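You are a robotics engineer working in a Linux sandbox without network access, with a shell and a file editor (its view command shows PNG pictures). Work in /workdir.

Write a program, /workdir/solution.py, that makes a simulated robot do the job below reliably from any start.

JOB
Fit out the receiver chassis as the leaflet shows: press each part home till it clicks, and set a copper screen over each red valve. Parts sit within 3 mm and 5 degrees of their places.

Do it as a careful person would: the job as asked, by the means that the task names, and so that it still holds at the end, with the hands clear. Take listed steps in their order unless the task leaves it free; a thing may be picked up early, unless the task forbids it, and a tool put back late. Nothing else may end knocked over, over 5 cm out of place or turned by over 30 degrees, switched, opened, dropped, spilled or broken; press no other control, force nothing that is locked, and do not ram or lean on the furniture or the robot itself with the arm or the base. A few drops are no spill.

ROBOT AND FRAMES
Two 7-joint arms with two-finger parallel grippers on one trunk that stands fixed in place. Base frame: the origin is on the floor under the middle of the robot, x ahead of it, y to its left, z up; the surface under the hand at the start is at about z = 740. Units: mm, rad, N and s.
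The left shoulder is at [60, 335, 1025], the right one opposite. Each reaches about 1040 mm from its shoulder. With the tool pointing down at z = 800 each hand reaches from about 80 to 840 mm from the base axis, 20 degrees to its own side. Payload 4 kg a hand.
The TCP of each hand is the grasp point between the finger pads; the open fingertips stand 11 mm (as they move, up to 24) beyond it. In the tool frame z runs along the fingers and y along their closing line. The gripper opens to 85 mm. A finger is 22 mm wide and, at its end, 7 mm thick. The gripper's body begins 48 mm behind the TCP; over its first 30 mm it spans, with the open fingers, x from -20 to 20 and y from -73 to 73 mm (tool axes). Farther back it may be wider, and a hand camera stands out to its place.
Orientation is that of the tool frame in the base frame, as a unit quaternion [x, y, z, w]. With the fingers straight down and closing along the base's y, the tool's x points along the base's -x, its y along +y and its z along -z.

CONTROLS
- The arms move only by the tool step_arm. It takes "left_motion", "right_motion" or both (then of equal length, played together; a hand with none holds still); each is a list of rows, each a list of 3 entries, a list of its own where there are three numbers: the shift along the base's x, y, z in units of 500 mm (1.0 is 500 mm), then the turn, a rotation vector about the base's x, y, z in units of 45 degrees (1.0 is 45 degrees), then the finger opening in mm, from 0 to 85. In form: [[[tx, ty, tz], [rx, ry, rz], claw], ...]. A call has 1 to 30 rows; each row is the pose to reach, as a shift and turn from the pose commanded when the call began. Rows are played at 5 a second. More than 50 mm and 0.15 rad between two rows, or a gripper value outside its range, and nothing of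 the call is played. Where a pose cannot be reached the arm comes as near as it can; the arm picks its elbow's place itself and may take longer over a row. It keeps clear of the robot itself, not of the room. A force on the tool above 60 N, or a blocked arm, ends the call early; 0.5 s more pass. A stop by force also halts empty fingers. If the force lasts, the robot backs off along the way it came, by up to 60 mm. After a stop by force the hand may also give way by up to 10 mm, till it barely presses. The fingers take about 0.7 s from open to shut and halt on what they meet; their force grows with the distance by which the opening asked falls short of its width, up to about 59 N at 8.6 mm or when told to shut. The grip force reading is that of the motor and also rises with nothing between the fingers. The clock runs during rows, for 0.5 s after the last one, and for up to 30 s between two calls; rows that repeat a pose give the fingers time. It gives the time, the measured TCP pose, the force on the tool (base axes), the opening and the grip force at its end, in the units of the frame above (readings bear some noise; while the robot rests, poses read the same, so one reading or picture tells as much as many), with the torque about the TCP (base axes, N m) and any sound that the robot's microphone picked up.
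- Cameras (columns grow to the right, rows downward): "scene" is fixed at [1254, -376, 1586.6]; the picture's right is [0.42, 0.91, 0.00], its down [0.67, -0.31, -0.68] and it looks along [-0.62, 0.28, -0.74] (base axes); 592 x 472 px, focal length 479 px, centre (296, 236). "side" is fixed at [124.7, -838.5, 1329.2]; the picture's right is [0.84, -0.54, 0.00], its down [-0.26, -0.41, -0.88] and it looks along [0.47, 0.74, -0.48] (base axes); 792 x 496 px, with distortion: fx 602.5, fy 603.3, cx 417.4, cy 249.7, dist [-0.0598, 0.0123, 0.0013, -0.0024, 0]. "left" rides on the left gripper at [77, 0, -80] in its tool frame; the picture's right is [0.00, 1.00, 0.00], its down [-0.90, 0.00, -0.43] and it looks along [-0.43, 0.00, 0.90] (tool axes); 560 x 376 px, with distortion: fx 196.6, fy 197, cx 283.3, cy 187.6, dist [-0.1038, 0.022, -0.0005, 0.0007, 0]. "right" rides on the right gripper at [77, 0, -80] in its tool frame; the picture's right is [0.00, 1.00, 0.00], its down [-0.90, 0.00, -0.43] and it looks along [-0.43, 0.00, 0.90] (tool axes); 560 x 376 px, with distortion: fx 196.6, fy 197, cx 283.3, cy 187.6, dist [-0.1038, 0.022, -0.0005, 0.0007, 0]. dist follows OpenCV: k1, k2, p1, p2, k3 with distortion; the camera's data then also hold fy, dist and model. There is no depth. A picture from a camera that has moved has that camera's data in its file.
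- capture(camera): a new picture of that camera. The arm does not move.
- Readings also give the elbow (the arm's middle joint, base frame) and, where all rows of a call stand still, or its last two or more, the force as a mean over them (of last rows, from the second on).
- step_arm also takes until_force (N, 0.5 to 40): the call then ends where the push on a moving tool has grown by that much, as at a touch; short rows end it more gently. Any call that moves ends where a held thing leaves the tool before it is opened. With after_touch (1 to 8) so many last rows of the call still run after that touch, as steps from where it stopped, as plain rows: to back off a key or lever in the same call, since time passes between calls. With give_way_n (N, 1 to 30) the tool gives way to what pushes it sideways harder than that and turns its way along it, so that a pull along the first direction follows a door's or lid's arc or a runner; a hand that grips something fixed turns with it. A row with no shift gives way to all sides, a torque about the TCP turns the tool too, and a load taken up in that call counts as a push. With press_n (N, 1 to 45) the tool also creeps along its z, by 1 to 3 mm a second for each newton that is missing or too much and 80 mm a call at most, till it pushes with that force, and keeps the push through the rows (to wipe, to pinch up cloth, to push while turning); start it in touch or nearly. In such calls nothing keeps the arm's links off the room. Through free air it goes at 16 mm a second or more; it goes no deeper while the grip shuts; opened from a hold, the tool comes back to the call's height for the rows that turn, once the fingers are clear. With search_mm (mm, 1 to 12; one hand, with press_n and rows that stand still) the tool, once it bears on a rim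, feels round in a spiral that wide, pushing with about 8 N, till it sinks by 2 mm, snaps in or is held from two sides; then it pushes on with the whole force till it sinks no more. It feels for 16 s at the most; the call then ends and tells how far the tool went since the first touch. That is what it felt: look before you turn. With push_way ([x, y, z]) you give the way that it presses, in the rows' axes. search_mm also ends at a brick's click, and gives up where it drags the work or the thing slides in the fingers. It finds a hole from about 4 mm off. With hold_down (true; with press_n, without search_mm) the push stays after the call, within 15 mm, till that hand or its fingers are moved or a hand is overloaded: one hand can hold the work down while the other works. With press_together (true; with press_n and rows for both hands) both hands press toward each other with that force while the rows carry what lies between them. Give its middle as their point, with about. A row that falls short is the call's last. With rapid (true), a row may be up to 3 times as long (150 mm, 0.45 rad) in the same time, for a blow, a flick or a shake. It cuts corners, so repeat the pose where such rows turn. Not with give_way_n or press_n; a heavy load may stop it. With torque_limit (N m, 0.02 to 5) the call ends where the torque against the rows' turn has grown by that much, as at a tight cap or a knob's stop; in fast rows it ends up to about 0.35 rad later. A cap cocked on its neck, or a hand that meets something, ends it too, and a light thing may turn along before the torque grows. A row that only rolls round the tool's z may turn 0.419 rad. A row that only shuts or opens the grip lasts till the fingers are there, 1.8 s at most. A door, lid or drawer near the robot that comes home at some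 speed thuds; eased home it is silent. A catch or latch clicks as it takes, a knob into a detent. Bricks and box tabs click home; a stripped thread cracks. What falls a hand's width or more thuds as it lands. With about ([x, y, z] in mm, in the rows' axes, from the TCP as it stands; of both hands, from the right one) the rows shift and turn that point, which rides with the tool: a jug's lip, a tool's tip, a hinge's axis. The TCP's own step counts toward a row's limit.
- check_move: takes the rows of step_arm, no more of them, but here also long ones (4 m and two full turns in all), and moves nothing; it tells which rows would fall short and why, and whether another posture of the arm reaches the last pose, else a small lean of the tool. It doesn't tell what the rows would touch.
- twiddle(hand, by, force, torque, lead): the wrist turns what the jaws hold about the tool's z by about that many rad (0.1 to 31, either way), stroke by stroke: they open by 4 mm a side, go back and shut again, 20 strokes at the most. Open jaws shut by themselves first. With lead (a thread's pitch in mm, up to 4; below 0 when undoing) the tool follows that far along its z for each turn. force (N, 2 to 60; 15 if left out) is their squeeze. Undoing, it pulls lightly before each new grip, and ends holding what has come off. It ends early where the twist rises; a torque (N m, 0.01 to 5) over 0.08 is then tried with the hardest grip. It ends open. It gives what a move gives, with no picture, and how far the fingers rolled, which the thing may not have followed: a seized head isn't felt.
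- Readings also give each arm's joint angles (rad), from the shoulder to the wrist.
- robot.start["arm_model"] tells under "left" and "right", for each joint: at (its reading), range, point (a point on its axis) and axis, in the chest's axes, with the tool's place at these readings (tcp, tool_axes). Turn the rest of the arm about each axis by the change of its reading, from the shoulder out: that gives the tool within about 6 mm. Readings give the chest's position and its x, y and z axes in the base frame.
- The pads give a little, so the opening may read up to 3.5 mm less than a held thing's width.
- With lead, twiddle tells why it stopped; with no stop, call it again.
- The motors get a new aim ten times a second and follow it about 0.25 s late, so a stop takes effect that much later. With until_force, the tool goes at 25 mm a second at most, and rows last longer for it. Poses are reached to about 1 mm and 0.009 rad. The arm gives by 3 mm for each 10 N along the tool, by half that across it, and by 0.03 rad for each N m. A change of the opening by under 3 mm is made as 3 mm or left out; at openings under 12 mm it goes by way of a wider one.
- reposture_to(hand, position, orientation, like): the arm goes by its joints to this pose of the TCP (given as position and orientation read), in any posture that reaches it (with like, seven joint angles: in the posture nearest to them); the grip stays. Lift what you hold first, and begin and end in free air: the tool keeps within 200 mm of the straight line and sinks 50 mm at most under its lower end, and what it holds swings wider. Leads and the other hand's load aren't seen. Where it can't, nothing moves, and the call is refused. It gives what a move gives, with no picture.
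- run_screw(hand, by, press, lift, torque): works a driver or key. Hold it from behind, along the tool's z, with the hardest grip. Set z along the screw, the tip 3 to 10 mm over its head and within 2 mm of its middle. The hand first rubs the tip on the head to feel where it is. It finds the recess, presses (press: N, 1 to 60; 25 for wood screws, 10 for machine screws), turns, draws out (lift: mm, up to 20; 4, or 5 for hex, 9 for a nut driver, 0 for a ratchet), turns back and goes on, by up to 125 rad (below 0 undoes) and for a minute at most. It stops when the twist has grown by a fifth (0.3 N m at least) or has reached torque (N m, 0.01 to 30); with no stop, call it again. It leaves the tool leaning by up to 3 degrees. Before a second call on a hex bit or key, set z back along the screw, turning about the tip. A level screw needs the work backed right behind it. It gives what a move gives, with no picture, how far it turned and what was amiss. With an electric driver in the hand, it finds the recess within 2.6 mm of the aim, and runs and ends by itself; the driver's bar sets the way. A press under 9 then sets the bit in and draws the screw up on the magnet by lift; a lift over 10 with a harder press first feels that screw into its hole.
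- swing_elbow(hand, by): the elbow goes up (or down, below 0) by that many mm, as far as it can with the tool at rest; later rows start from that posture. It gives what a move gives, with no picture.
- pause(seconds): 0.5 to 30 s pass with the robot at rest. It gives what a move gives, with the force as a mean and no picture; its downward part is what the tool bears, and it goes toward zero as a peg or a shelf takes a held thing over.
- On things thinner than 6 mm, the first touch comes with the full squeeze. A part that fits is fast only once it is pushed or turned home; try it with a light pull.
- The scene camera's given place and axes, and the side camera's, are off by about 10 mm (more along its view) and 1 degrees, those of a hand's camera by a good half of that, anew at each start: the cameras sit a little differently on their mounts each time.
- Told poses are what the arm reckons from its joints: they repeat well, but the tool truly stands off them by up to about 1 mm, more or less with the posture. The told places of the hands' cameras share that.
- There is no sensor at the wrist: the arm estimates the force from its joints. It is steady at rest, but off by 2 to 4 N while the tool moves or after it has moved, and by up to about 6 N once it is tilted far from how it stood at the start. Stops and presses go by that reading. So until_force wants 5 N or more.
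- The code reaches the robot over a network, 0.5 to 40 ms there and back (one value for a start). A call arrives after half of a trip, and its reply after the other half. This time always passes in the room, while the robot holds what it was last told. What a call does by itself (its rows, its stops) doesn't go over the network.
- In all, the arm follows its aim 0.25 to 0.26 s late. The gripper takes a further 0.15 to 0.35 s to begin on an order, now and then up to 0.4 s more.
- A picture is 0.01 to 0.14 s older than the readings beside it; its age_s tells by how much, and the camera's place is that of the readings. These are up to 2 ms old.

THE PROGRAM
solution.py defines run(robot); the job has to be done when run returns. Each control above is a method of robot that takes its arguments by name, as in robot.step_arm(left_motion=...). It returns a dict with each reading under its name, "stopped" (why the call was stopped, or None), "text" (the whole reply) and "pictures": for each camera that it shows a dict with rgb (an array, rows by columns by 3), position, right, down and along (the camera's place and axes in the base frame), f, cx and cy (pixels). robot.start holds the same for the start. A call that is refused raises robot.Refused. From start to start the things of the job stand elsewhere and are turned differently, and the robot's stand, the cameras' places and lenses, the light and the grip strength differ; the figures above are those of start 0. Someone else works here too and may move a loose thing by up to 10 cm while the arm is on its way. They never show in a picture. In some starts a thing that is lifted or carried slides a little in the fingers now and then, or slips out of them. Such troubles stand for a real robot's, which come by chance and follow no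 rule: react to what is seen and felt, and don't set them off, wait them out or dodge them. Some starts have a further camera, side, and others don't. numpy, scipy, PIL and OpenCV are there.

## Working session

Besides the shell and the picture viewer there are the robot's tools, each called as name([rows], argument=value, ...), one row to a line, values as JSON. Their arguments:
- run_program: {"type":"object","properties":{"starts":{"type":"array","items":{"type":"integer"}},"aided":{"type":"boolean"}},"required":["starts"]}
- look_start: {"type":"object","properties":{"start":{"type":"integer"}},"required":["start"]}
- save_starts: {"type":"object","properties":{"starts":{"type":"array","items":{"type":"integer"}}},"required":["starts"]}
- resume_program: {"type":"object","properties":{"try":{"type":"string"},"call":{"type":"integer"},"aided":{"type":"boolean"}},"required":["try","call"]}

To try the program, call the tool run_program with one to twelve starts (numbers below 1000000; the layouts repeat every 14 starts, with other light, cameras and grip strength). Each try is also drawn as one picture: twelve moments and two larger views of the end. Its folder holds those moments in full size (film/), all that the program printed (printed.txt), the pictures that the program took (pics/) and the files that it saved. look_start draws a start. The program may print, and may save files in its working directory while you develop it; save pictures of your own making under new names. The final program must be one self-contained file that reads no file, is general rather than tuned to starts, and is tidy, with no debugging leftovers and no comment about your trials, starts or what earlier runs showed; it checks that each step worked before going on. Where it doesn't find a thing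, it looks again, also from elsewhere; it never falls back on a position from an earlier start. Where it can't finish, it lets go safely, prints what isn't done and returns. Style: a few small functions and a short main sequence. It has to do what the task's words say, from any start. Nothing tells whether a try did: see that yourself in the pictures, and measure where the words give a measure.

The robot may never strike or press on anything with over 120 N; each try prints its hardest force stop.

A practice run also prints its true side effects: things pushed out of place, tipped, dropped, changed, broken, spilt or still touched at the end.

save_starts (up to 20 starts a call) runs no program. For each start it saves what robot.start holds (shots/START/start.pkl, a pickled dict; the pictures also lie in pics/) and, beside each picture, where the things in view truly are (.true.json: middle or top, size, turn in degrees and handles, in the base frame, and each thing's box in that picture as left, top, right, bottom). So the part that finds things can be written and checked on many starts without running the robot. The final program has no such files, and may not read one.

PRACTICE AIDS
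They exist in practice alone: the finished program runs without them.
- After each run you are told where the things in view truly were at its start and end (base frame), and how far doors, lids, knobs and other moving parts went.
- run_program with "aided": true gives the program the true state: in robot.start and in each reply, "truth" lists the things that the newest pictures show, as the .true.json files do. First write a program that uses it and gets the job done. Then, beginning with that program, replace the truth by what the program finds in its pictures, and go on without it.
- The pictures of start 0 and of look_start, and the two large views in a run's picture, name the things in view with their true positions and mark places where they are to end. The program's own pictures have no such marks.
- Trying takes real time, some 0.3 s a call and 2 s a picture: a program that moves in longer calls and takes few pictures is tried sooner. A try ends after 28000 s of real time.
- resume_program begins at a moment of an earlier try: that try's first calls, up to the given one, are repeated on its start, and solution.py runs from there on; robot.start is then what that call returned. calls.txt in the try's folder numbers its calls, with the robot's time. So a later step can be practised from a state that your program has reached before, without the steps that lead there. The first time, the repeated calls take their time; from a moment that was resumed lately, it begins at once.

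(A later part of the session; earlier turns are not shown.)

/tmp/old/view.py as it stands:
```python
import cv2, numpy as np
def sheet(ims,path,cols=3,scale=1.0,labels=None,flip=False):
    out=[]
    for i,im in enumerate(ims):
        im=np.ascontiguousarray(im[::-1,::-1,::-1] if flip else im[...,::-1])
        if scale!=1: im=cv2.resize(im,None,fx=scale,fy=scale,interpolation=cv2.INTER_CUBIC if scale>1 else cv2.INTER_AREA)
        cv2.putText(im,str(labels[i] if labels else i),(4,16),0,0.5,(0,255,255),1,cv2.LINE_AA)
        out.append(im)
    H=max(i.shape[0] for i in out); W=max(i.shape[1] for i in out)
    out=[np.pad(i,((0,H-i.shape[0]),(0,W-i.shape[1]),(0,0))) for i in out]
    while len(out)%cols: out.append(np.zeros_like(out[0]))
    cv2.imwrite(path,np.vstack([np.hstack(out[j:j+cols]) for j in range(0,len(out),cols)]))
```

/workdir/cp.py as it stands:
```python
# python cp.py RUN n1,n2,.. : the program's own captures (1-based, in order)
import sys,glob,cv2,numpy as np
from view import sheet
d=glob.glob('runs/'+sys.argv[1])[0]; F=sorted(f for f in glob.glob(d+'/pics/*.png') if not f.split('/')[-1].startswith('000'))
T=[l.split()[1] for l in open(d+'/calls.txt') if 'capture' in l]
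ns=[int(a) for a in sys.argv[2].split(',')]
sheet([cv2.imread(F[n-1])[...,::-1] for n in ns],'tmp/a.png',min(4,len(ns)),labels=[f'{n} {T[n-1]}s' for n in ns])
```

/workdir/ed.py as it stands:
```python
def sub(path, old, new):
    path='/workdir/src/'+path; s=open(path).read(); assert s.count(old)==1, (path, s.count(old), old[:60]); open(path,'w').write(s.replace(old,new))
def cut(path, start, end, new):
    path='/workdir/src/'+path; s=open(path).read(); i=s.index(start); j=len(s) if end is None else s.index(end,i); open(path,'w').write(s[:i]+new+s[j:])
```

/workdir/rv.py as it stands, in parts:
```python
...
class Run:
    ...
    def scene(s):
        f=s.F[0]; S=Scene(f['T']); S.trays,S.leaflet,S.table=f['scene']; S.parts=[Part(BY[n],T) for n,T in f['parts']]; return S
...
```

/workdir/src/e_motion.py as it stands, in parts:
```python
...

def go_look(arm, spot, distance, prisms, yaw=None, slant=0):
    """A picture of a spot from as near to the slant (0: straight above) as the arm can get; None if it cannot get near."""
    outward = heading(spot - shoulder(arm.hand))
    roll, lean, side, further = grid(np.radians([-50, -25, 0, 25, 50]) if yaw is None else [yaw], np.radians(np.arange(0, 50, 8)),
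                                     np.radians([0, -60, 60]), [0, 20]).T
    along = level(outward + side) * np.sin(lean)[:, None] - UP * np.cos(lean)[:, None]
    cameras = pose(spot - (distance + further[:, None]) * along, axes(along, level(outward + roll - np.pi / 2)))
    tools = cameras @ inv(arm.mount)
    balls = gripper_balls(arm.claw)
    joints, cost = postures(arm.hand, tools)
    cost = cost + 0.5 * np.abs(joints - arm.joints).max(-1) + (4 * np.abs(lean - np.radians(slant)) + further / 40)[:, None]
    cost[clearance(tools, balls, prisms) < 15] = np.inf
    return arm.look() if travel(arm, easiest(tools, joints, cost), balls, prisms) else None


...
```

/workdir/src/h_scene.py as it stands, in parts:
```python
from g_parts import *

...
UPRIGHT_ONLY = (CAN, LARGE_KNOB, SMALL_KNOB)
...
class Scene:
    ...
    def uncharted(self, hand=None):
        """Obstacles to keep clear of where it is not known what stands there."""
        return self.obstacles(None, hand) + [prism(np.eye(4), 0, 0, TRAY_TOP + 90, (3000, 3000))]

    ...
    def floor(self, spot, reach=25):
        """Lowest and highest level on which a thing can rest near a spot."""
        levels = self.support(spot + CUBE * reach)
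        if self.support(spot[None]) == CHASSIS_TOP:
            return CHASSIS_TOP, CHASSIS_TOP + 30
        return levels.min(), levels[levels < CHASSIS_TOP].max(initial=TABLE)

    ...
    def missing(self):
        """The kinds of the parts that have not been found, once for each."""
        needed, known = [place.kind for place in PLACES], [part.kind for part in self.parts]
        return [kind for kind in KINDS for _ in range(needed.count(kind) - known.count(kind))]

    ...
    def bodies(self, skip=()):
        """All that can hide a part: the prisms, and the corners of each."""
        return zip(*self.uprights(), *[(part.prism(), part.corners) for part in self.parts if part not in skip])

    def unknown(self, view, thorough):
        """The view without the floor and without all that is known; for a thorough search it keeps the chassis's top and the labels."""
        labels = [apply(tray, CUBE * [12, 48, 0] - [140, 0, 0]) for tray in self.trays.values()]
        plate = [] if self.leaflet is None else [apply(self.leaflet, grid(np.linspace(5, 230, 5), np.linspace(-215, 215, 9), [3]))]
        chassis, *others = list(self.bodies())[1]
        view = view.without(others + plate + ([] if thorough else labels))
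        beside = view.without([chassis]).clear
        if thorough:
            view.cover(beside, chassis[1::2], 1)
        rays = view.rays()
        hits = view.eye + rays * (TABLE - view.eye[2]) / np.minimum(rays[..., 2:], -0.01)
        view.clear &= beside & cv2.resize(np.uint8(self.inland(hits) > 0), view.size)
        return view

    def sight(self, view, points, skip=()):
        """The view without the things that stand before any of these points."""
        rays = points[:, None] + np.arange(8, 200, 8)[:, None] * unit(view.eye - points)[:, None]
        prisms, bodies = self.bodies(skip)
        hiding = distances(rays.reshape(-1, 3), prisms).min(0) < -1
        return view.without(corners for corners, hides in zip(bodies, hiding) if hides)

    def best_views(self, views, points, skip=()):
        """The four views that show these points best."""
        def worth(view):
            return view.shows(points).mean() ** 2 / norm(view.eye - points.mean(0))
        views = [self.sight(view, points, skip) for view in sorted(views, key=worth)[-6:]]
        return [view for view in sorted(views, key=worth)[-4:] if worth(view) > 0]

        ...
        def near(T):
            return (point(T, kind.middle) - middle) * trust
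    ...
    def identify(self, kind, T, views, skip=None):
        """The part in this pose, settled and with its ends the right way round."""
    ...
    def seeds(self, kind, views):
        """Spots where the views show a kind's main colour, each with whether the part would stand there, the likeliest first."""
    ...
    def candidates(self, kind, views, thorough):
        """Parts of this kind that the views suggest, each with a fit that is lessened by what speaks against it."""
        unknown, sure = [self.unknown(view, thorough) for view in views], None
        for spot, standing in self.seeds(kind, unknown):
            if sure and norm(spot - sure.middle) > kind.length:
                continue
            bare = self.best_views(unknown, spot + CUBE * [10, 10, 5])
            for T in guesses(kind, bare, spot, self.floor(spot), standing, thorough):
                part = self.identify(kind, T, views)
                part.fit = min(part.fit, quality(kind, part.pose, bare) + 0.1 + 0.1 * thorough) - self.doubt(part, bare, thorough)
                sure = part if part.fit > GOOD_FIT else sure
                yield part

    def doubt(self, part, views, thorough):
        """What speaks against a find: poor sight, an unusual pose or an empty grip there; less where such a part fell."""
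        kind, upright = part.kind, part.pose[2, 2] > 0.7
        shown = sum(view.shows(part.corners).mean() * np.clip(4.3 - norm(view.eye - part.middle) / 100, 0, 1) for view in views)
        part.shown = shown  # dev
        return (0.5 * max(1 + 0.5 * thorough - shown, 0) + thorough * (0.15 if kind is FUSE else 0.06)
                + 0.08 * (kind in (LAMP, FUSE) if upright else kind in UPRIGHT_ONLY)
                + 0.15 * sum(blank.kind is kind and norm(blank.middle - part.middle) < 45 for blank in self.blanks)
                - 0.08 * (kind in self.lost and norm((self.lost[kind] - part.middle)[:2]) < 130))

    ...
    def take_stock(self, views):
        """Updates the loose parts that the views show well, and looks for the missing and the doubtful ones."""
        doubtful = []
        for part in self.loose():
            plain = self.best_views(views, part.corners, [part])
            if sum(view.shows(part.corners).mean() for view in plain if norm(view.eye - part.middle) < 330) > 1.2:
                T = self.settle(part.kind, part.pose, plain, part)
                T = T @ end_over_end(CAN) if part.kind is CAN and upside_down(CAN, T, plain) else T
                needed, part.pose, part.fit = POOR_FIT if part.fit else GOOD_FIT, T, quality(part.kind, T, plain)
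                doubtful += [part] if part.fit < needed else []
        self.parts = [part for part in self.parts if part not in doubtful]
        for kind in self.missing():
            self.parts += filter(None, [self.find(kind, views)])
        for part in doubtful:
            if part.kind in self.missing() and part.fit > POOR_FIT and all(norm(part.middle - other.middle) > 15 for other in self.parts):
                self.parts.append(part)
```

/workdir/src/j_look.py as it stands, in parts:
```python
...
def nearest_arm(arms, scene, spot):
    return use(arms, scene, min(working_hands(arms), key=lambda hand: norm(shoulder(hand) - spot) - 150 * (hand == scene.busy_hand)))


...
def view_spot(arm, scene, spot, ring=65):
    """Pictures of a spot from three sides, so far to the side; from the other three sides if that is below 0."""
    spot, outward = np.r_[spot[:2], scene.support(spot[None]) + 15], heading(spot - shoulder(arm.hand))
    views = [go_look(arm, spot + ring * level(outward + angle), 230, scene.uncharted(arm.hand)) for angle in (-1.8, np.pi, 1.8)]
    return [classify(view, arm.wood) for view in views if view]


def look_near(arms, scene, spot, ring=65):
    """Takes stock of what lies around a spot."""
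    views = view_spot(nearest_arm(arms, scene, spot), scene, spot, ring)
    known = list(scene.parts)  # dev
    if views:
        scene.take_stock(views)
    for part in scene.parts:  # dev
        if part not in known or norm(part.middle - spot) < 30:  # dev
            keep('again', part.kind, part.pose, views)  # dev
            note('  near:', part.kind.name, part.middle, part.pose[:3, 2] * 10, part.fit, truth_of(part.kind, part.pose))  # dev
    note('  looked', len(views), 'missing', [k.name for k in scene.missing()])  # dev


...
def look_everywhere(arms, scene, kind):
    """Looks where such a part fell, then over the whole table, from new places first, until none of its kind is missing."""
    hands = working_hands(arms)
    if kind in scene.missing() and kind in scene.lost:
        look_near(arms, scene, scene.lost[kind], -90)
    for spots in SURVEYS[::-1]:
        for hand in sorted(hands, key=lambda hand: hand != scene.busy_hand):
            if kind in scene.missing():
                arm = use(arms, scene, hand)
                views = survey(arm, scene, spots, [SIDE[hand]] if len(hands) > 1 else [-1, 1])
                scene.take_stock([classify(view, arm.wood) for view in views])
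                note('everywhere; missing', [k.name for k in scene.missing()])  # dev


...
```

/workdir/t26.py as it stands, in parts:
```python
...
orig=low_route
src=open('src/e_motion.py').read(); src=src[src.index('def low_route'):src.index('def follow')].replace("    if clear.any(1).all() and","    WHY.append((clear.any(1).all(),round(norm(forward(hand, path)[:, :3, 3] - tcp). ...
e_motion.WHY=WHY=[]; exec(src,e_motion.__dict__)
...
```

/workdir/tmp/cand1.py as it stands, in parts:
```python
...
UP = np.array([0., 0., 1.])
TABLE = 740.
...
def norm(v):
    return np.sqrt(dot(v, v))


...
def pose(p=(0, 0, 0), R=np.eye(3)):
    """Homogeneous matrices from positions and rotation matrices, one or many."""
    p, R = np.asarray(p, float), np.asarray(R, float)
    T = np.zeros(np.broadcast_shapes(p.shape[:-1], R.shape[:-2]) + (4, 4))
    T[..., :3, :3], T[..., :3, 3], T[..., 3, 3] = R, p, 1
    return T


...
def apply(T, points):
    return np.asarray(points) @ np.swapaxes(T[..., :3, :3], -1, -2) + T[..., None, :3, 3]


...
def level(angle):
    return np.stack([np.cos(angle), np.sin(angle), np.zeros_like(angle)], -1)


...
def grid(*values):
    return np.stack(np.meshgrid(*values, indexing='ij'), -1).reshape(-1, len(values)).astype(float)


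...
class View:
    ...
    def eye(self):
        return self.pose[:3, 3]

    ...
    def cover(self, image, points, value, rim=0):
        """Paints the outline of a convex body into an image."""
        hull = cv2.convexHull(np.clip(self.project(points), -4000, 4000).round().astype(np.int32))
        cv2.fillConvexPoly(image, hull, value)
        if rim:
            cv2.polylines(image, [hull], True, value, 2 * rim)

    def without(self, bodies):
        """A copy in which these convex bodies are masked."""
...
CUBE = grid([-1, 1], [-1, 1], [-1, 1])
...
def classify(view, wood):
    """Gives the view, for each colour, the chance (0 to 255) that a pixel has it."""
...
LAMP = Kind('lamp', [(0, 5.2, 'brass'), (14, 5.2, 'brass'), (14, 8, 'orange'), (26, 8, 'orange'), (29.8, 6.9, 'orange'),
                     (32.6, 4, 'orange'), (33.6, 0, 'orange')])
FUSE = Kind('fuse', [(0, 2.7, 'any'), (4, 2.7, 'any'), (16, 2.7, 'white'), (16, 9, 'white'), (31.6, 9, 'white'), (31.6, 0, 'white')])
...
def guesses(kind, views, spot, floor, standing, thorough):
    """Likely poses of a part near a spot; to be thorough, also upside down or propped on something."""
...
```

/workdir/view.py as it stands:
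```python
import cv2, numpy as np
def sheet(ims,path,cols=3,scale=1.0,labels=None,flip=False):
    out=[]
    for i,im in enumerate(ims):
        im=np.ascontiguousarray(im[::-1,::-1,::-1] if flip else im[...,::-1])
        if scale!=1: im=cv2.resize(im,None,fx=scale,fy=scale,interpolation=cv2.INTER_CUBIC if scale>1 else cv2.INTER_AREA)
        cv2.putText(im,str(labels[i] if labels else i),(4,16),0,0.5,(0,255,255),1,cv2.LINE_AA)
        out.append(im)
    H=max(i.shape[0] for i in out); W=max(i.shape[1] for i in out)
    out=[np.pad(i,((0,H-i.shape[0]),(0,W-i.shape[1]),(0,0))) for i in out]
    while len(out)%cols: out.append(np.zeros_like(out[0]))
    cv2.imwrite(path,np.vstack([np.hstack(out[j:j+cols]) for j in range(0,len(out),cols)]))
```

View /workdir/tmp/a.png

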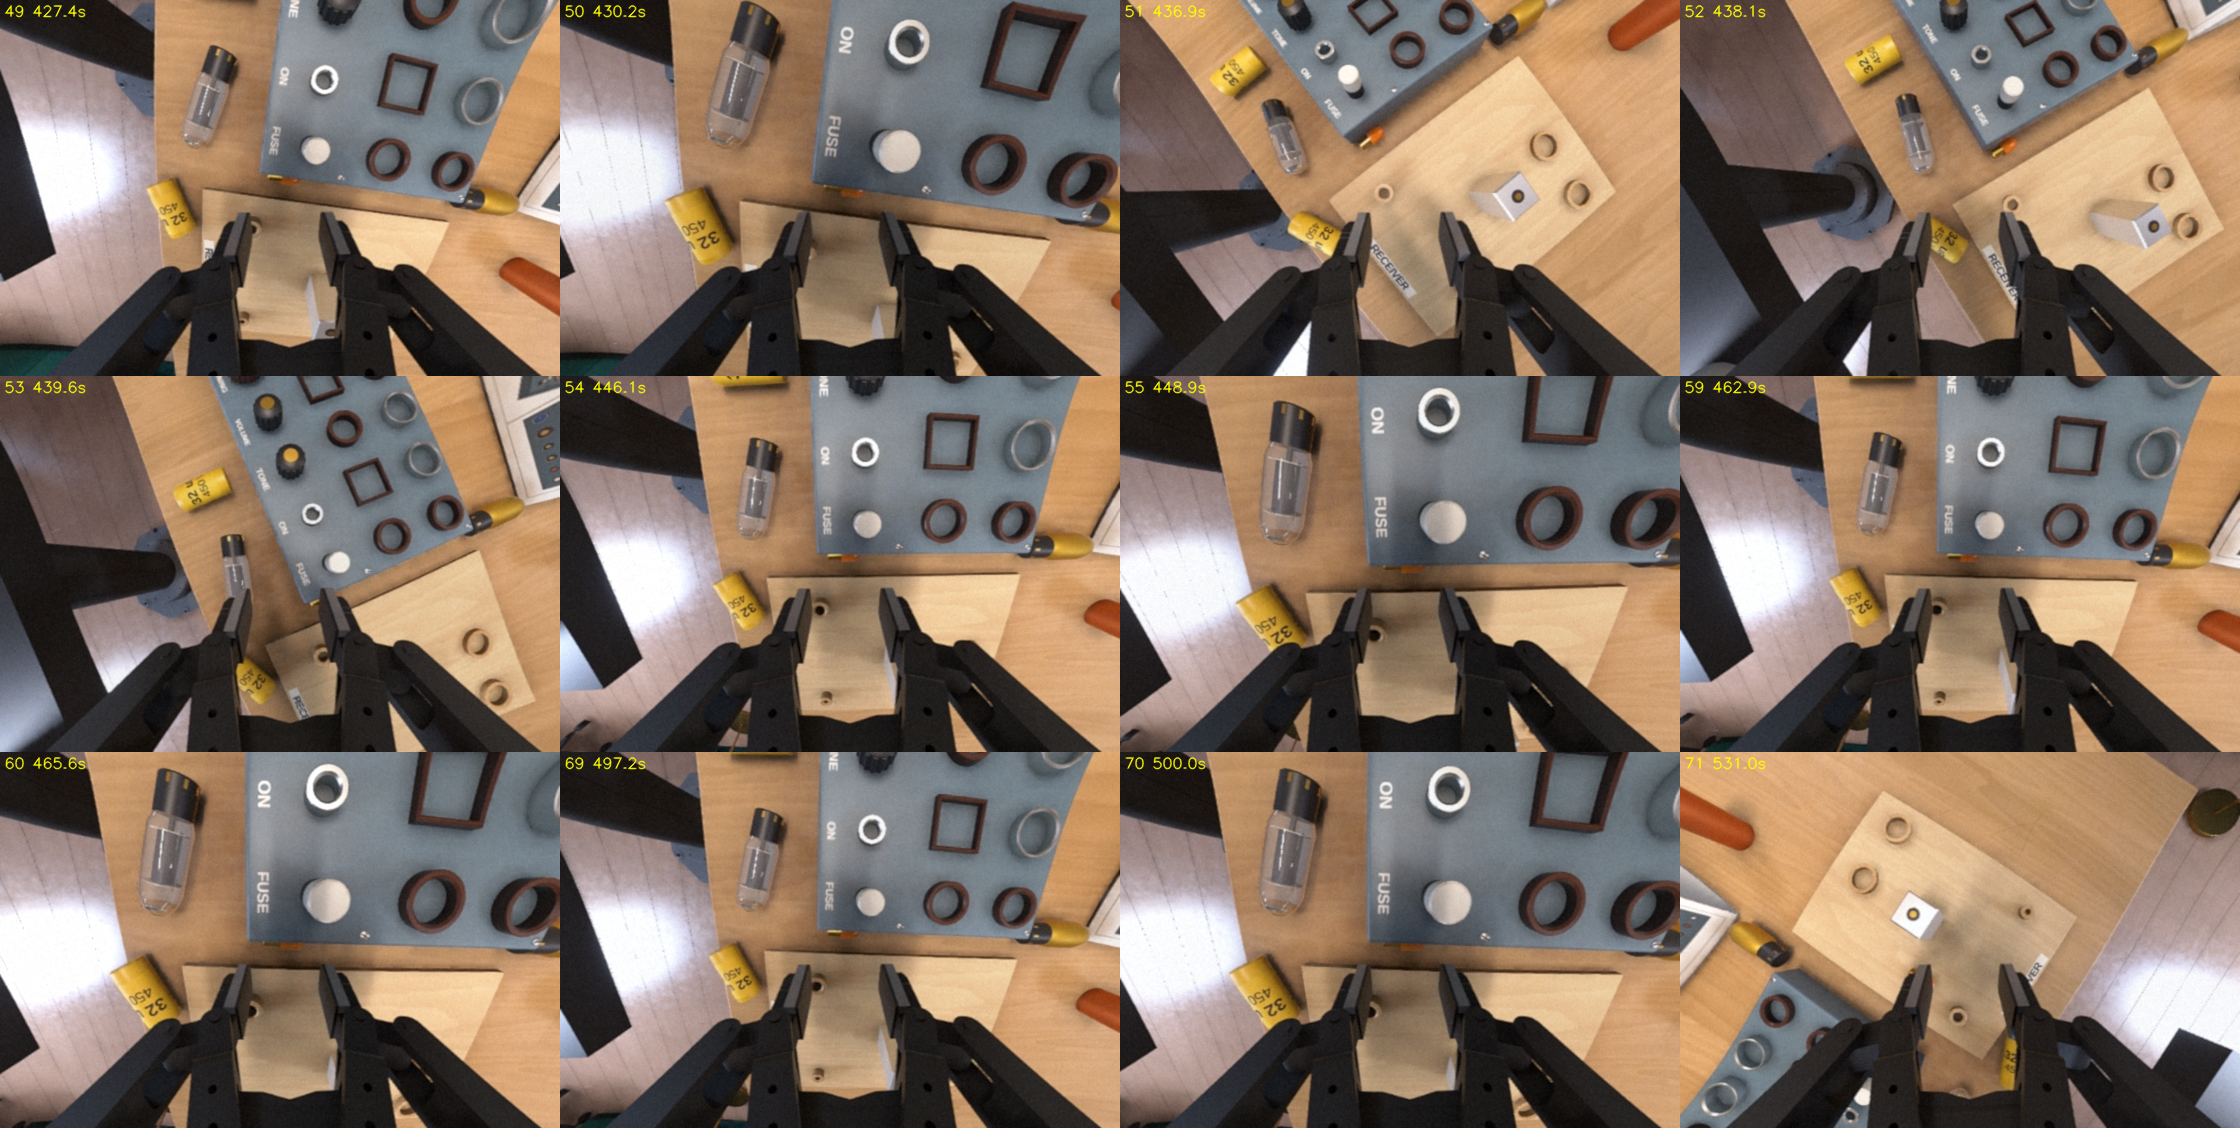

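View /workdir/runs/024_start203/film.png

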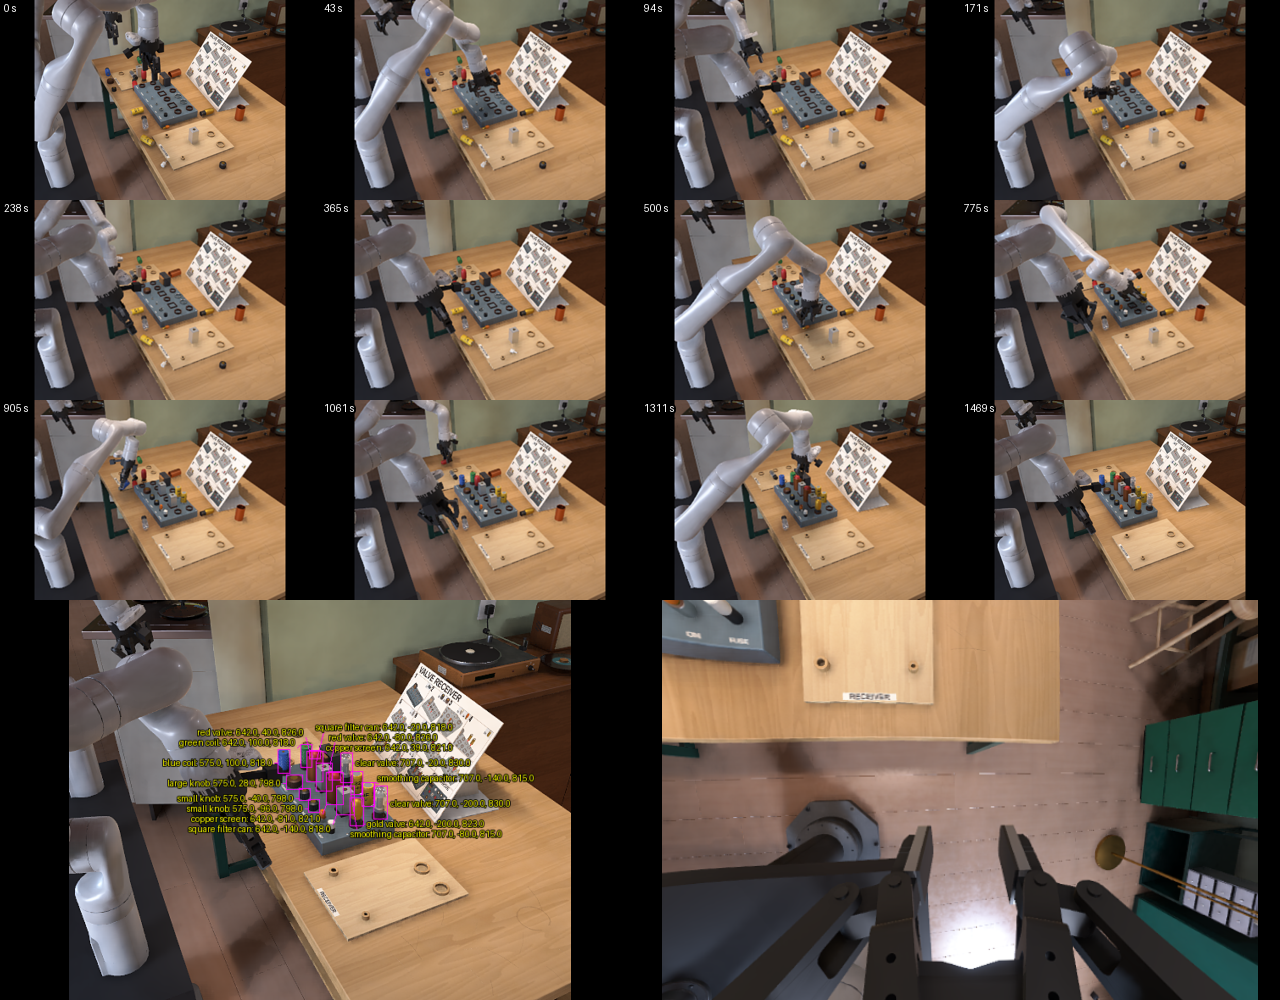

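```bash
cd /workdir && for k in 201 202; do grep capture runs/024_start$k/calls.txt | awk '{printf "%d:%s ", NR, $2} END {print ""}' | cut -c1-2600; done
```

```text
1:11.2 2:28.7 3:32.6 4:35.3 5:46.2 6:48.6 7:51.1 8:54.5 9:56.3 10:71.8 11:76.4 12:79.2 13:86.9 14:89.2 15:91.2 16:93.8 17:96.0 18:130.4 19:132.9 20:136.5 21:138.9 22:143.5 23:146.0 24:148.1 25:155.3 26:156.8 27:183.9 28:196.5 29:197.8 30:227.1 31:244.5 32:245.8 33:277.5 34:302.4 35:303.6 36:309.2 37:310.4 38:312.0 39:329.4 40:330.7 41:362.3 42:363.7 43:365.1 44:390.2 45:393.1 46:426.0 47:447.7 48:449.7 49:480.9 50:491.3 51:493.7 52:525.0 53:542.1 54:544.1 55:583.6 56:593.8 57:595.3 58:618.4 59:637.0 60:640.2 61:674.2 62:689.1 63:691.9 64:720.8 65:727.4 66:729.0 67:759.0 68:762.3 69:763.5 70:769.1 71:771.1 72:804.8 73:816.1 74:817.5 75:844.2 76:852.9 77:854.9 78:891.3 79:908.1 80:909.4 81:942.2 82:955.0 83:956.3 84:987.8 85:1007.3 86:1009.8 87:1044.0 88:1055.6 89:1057.7 90:1091.2 91:1094.5 92:1095.8 93:1116.2 94:1118.2 95:1148.4 96:1165.4 97:1166.9 98:1198.3 99:1199.5 100:1201.0 101:1215.2 102:1217.6 103:1260.0 104:1264.3 105:1266.4 106:1268.0 107:1271.0 108:1273.3 109:1275.0 110:1277.6 111:1279.0 112:1280.5 
1:10.5 2:27.8 3:31.7 4:34.1 5:44.8 6:47.0 7:48.8 8:51.4 9:53.0 10:69.3 11:74.0 12:76.8 13:84.4 14:86.5 15:88.4 16:90.9 17:93.2 18:134.3 19:135.8 20:163.1 21:174.8 22:176.1 23:201.7 24:219.4 25:220.7 26:251.2 27:257.1 28:259.9 29:290.6 30:295.6 31:296.9 32:324.8 33:326.0 34:327.3 35:337.8 36:339.7 37:394.6 38:413.9 39:416.8 40:450.8 41:466.1 42:468.5 43:496.2 44:497.5 45:498.8 46:507.4 47:509.3 48:541.3 49:546.0 50:547.5 51:576.8 52:593.2 53:596.3 54:626.3 55:641.1 56:643.0 57:677.2 58:692.9 59:694.3 60:720.6 61:723.8 62:725.0 63:733.4 64:735.4 65:768.6 66:781.8 67:783.0 68:808.1 69:817.4 70:820.3 71:853.2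 72:866.5 73:867.7 74:896.5 75:914.0 76:915.3 77:945.6 78:960.6 79:963.1 80:991.4 81:995.3 82:996.5 83:997.9 84:1014.5 85:1017.4 86:1025.8 87:1027.4 88:1037.2 89:1039.7 90:1043.2 91:1044.9 92:1049.5 93:1052.0 94:1053.9 95:1073.7 96:1075.4 97:1078.0 98:1079.5 99:1081.4 100:1084.0 101:1087.1 102:1096.9 103:1098.5 104:1102.7 105:1104.5 106:1121.2 107:1123.2 108:1126.4 109:1128.5 110:1148.6 111:1151.0 112:1186.7 113:1189.8 114:1191.8 115:1209.1 116:1211.4 117:1214.8 118:1216.3 119:1219.1 120:1221.6 121:1223.7 122:1243.4 123:1245.3 124:1247.8 125:1250.2 126:1252.9 127:1255.9 128:1258.0 129:1279.6 130:1281.1 131:1310.8 132:1329.1 133:1331.9 134:1340.3 135:1342.7 136:1352.1 137:1354.0 138:1356.7 139:1358.5 140:1363.0 141:1365.5 142:1367.6 143:1388.2 144:1390.6 145:1393.8 146:1396.0 147:1398.8 148:1401.3 149:1403.5 150:1411.9 151:1413.5 152:1417.6 153:1419.5 154:1435.8 155:1437.7 156:1440.9 157:1443.1 158:1453.4 159:1455.2 160:1458.7 161:1460.3 162:1464.9 163:1467.4 164:1469.4 165:1499.2 166:1500.9 167:1503.4 168:1505.6 169:1508.3 170:1510.8 171:1512.9 172:1522.2 173:1523.8 174:1528.0 175:1529.8 176:1548.8 177:1550.8 178:1554.0 179:1556.3 180:1566.6 181:1568.3 182:1571.1 183:1572.8 184:1577.3 185:1579.8 186:1582.0 187:1600.7 188:1603.1 189:1606.3 190:1608.5 191:1611.2 192:1613.7 193:1615.7 194:1624.3 195:1626.0 196:1630.1 197:1631.9 198:1646.5 199:1648.3 200:1651.5 201:1653.6 202:1665.1 203:1667.6 204:1670.3 205:1672.0 206:1677.2 207:1679.9 208:1681.8 209:1702.6 210:1704.4 211:1707.6 212:1709.8 213:1712.6 214:1715.2 215:1717.4 216:1726.3 217:1727.9 218:1731.9 219:1733.7 220:1749.5 221:1751.5 222:1754.7 223:1756.8 224:1767.4 225:1769.3 226:1772.0 227:1773.6 228:1778.2 229:1780.7 230:1782.6 231:1803.8 232:1806.2 233:1809.5 234:1811.0 235:1813.0 236:1815.5 237:1817.7 238:1826.2 239:1827.8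 240:1831.1 241:1833.6 242:1848.9 243:1850.7 244:1854.0 245:1856.1 246:1866.7 247:1868.5 248:1871.2 249:1873.0 250:1877.5 251:1880.0 252:1882.0 253:1903.5 254:1905.9 255:1908.5 256
```

```bash
cd /workdir && python cp.py 024_start201 34,35,36,37,38,39,40,41 && cp tmp/a.png tmp/b.png && python cp.py 024_start202 84,85,86,87,132,133,134,135
```

```text
(no output)
```

View /workdir/tmp/b.png

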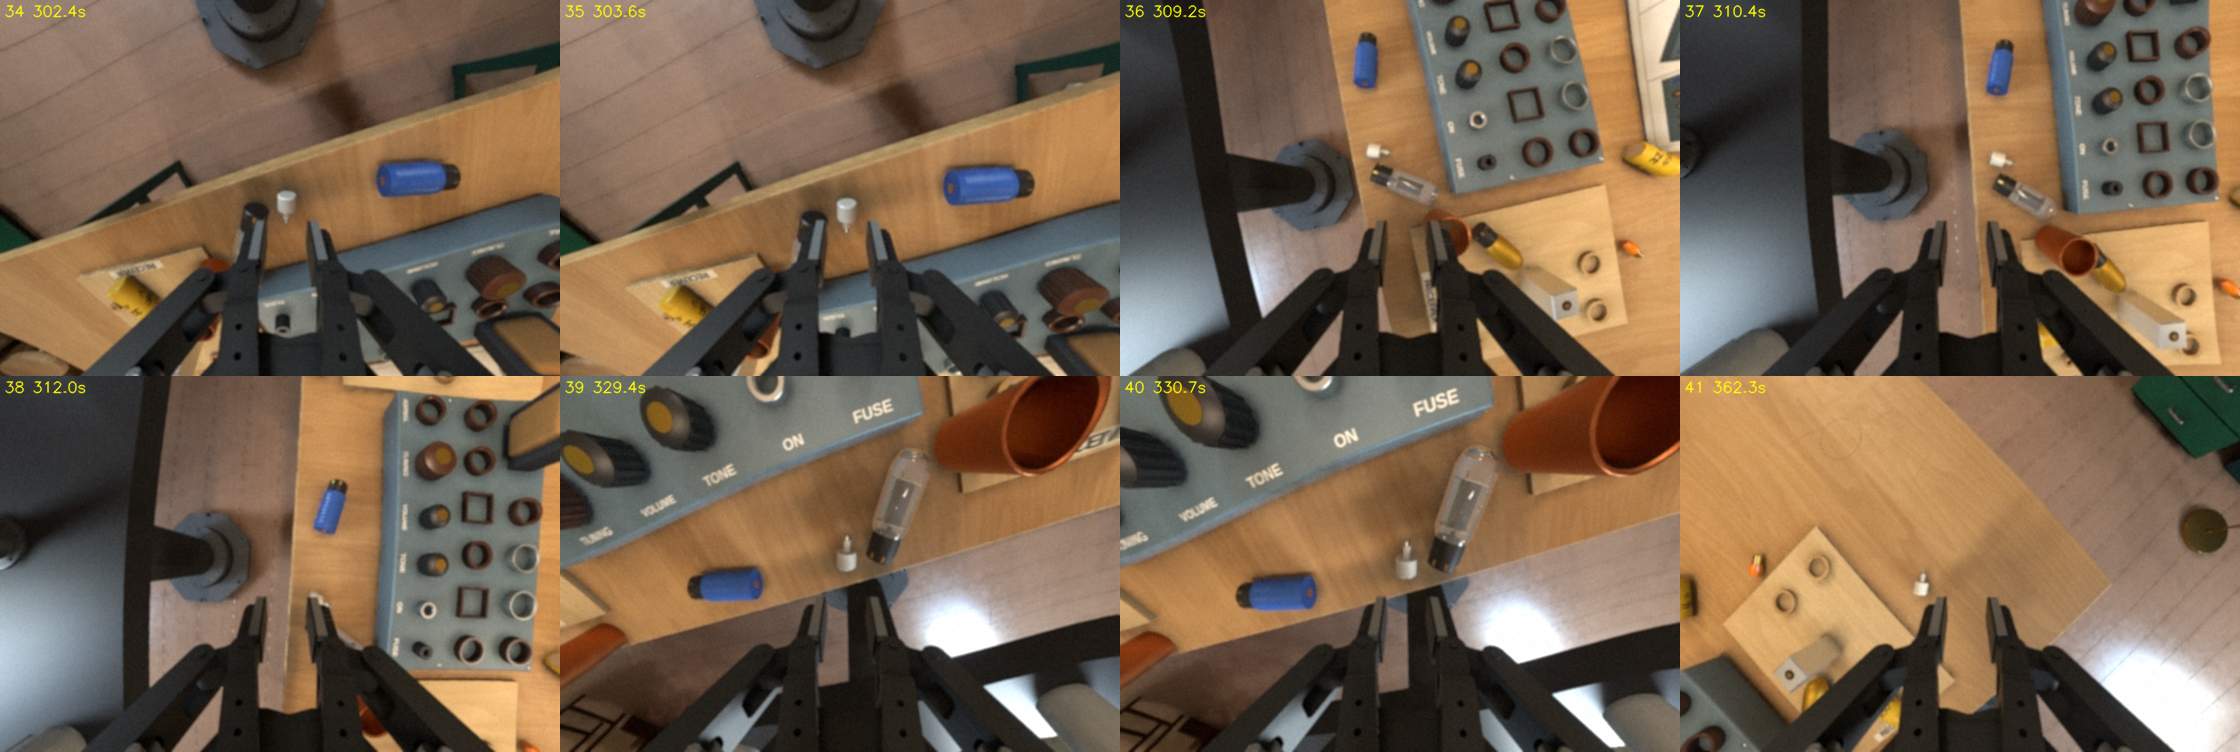

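View /workdir/tmp/a.png

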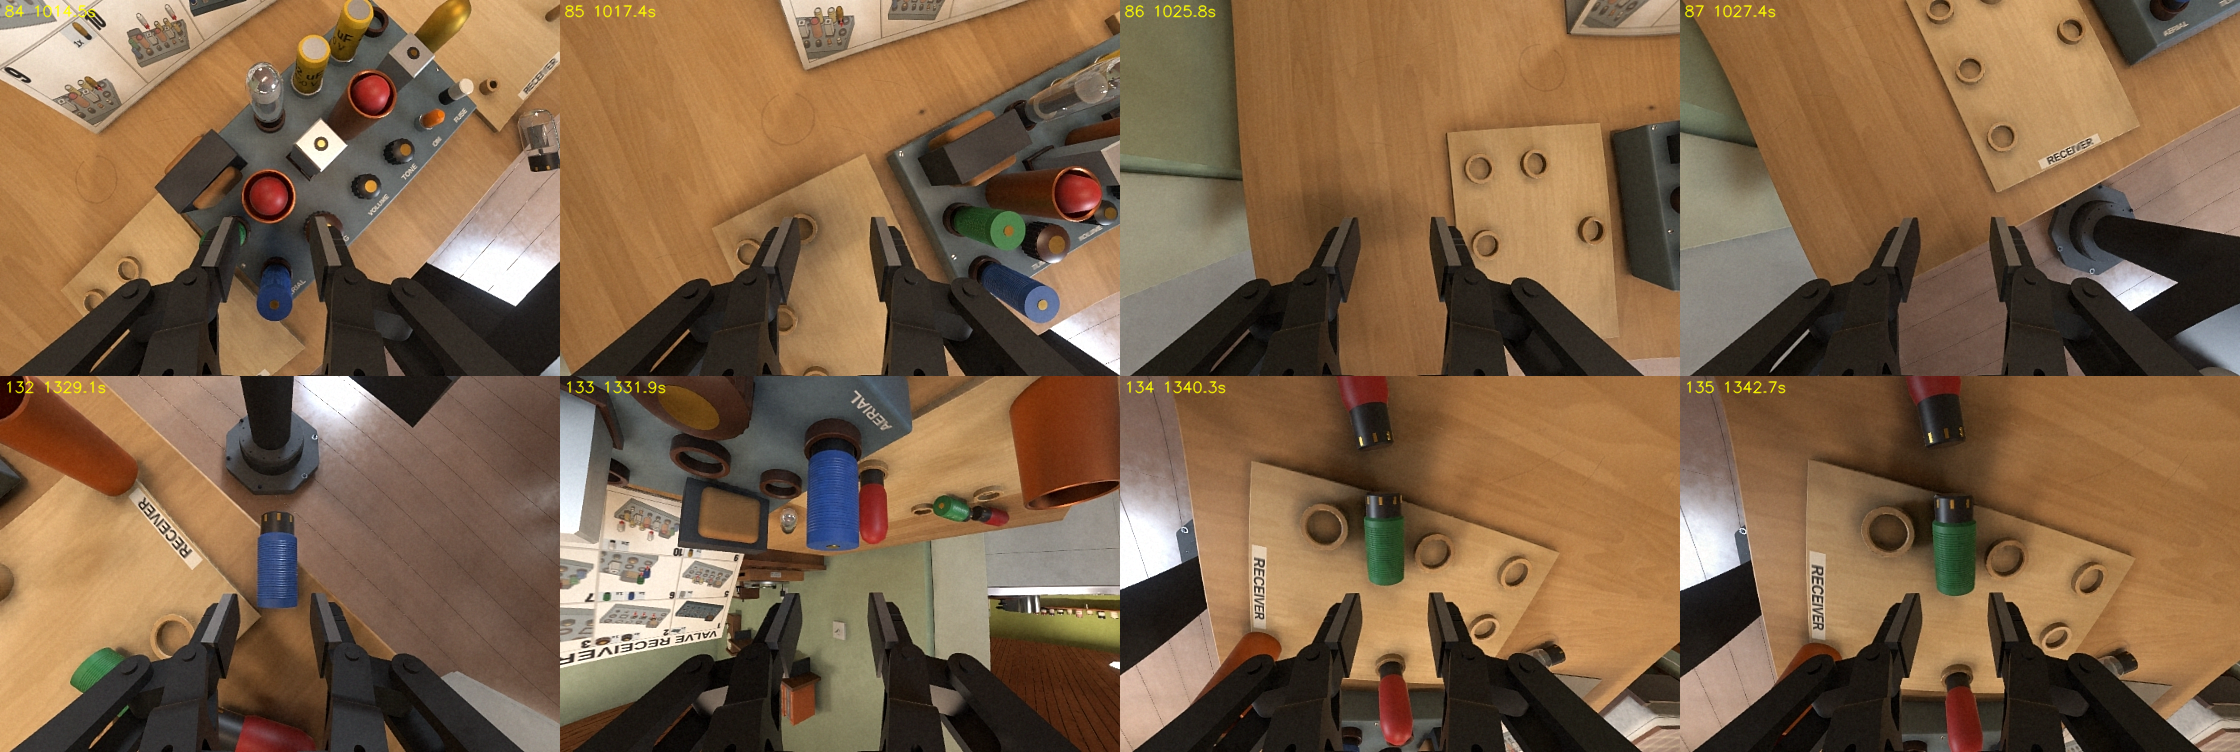

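```bash
cd /workdir && sed -i "s#F=sorted(f for f in glob.glob(d+'/pics/\*.png') if not f.split('/')\[-1\].startswith('000'))#F=sorted((f for f in glob.glob(d+'/pics/*.png') if not f.split('/')[-1].startswith('000')),key=lambda f:int(f.split('/')[-1].split('_')[0]))#" cp.py && python cp.py 024_start202 84,85,86,87,132,133,134,135
```

```text
(no output)
```

View /workdir/tmp/a.png

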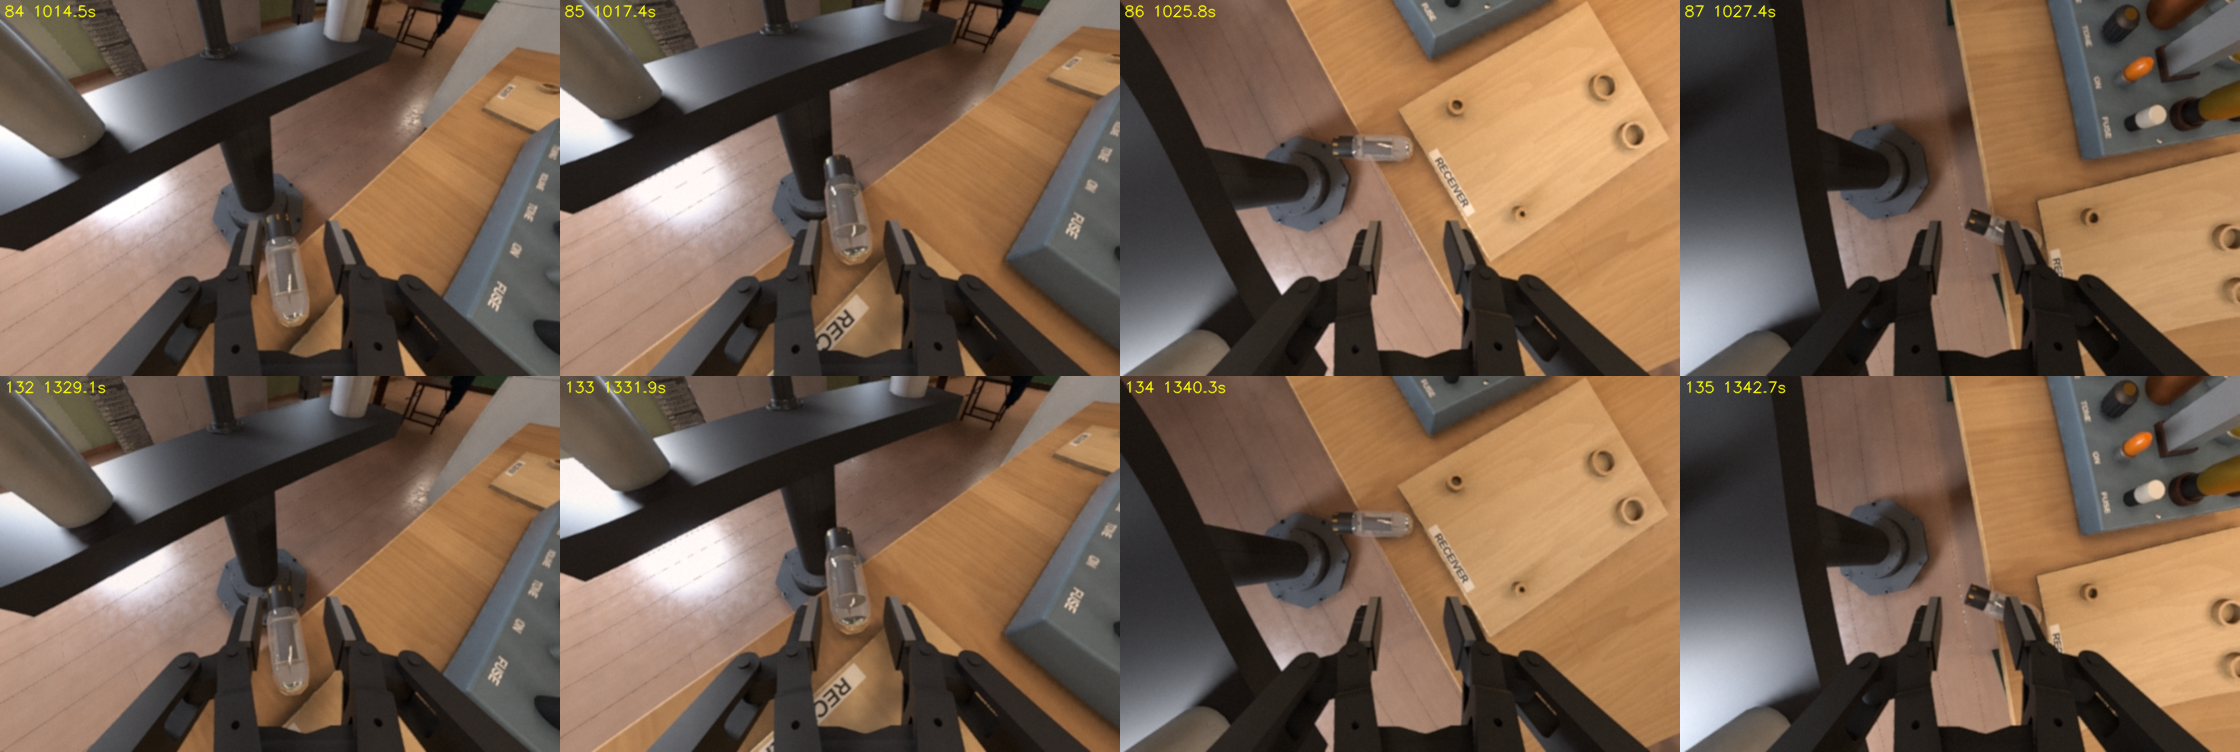

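```bash
cd /workdir && export OMP_NUM_THREADS=1 OPENBLAS_NUM_THREADS=1 && cp -r src tmp/src_v8 && python - <<'E'
from ed import *
cut('h_scene.py','''    def unknown(self, view, thorough):''','''    def sight(''','''    def unknown(self, view, thorough):
        """The view without all that is known; for a thorough search it keeps the chassis's top and the labels."""
        labels = [apply(tray, CUBE * [12, 48, 0] - [140, 0, 0]) for tray in self.trays.values()]
        plate = [] if self.leaflet is None else [apply(self.leaflet, grid(np.linspace(5, 230, 5), np.linspace(-215, 215, 9), [3]))]
        chassis, *others = list(self.bodies())[1]
        view = view.without(others + plate + ([] if thorough else labels))
        beside = view.without([chassis]).clear
        if thorough:
            view.cover(beside, chassis[1::2], 1)
        view.clear &= beside
        return view

    def floorless(self, view, overhang):
        """The view without the floor, and the same with a strip left along the table's edge."""
        rays = view.rays()
        inland = self.inland(view.eye + rays * (TABLE - view.eye[2]) / np.minimum(rays[..., 2:], -0.01))
        pair = copy.copy(view), copy.copy(view)
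        for each, strip in zip(pair, (0, overhang)):
            each.clear = view.clear & cv2.resize(np.uint8(inland > -strip), view.size)
        return pair

''')
cut('h_scene.py','''        unknown, sure = [self.unknown''','''                part = self.identify(kind, T, views)''','''        overhang, sure = kind.length / 2 + 15, None
        inner, outer = zip(*[self.floorless(self.unknown(view, thorough), overhang) for view in views])
        for spot, standing in self.seeds(kind, inner):
            if sure and norm(spot - sure.middle) > kind.length:
                continue
            bare, strict = (self.best_views(each, spot + CUBE * [10, 10, 5]) for each in (outer, inner))
            poses = guesses(kind, strict, spot, self.floor(spot), standing, thorough)
            if self.inland(spot) < overhang:
                poses += guesses(kind, bare, spot, self.floor(spot), standing, thorough)
            for T in poses:
''')
sub('h_scene.py','''                + 0.08 * (kind in (LAMP, FUSE) if upright else kind in UPRIGHT_ONLY)
''','''                + 0.08 * (kind in (LAMP, FUSE) if upright else kind in UPRIGHT_ONLY) + 0.03 * max(-6 - self.inland(part.middle), 0)
''')
sub('h_scene.py','from g_parts import *','from g_parts import *')
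sub('e_motion.py','''def go_look(arm, spot, distance, prisms, yaw=None, slant=0):
    """A picture of a spot from as near to the slant (0: straight above) as the arm can get; None if it cannot get near."""''','''def go_look(arm, spot, distance, prisms, yaw=None, slant=0, aside=0 * UP):
    """A picture of a spot, not behind the fingers, from as near to the slant (0: straight down) as can be; None if out of reach."""''')
sub('e_motion.py','''cameras = pose(spot - (distance''','''cameras = pose(spot + aside - (distance''')
sub('e_motion.py','''    cost = cost + 0.5 * np.abs(joints - arm.joints).max(-1) + (4 * np.abs(lean - np.radians(slant)) + further / 40)[:, None]
''','''    unwanted = 4 * np.abs(lean - np.radians(slant)) + further / 40 + np.maximum(-cameras[:, :3, 1] @ aside, 0) / 20
    cost = cost + 0.5 * np.abs(joints - arm.joints).max(-1) + unwanted[:, None]
''')
sub('j_look.py','''"""Pictures of a spot from three sides, so far to the side; from the other three sides if that is below 0."""''','''"""Pictures of a spot from three places on a ring above it."""''')
sub('j_look.py','''go_look(arm, spot + ring * level(outward + angle), 230, scene.uncharted(arm.hand)) for angle in (-1.8, np.pi, 1.8)]''','''go_look(arm, spot, 230, scene.uncharted(arm.hand), aside=ring * level(outward + angle)) for angle in (-1.8, np.pi, 1.8)]''')
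sub('j_look.py','scene.lost[kind], -90)','scene.lost[kind], 115)')
sub('j_look.py','''                scene.take_stock([classify(view, arm.wood) for view in views])
''','''                scene.take_stock([classify(view, arm.wood) for view in views])
''')
sub('j_look.py','''    views = view_spot(nearest_arm(arms, scene, spot), scene, spot, ring)
    known = list(scene.parts)  # dev
    if views:
        scene.take_stock(views)
''','''    views = view_spot(nearest_arm(arms, scene, spot), scene, spot, ring)
    known = list(scene.parts)  # dev
    scene.take_stock(views)
''')
sub('h_scene.py','''        for kind in self.missing():
            self.parts += filter''','''        for kind in self.missing() if views else []:
            self.parts += filter''')
E
python t52.py 104 'clear valve' | grep -v "fit -\|fit 0.[012]"
```

```text
truth [([822.0, 308.0, 756.0], 90), ([420.0, -197.0, 755.0], 89)]
False [ 420.26 -195.51  755.45] [ 0.85 -0.53  0.  ] fit 0.63 shown 2.49 err [0.26 1.49 0.45]
False [ 421.61 -196.18  755.32] [ 0.85 -0.52  0.  ] fit 0.74 shown 2.50 err [1.61 0.82 0.32]
True [ 425.01 -190.58  755.5 ] [ 0.69 -0.72 -0.  ] fit 0.44 shown 2.61 err [5.01 6.42 0.5 ]
True [ 421.29 -196.02  755.41] [ 0.85 -0.52  0.  ] fit 0.66 shown 2.50 err [1.29 0.98 0.41]
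True [ 421.65 -196.16  755.3 ] [ 0.85 -0.52  0.  ] fit 0.68 shown 2.51 err [1.65 0.84 0.3 ]
True [ 421.62 -196.16  755.34] [ 0.85 -0.52  0.  ] fit 0.66 shown 2.50 err [1.62 0.84 0.34]
True [ 430.39 -197.88  778.55] [ 0.47 -0.41 -0.78] fit 0.32 shown 2.42 err [10.39 -0.88 23.55]
truth [([822.0, 308.0, 756.0], 90), ([420.0, -197.0, 755.0], 89)]
False [821.02 308.27 755.57] [-0.88 -0.47 -0.  ] fit 0.73 shown 2.68 err [-0.98  0.27 -0.43]
True [820.99 308.3  755.59] [-0.88 -0.47 -0.  ] fit 0.66 shown 2.68 err [-1.01  0.3  -0.41]
True [820.97 308.29 755.57] [-0.88 -0.47 -0.  ] fit 0.66 shown 2.69 err [-1.03  0.29 -0.43]
True [805.41 299.63 755.52] [ 0.87  0.5  -0.  ] fit 0.43 shown 2.70 err [-16.59  -8.37  -0.48]
True [824.25 309.83 755.54] [-0.89 -0.46  0.  ] fit 0.56 shown 2.43 err [ 2.25  1.83 -0.46]
```

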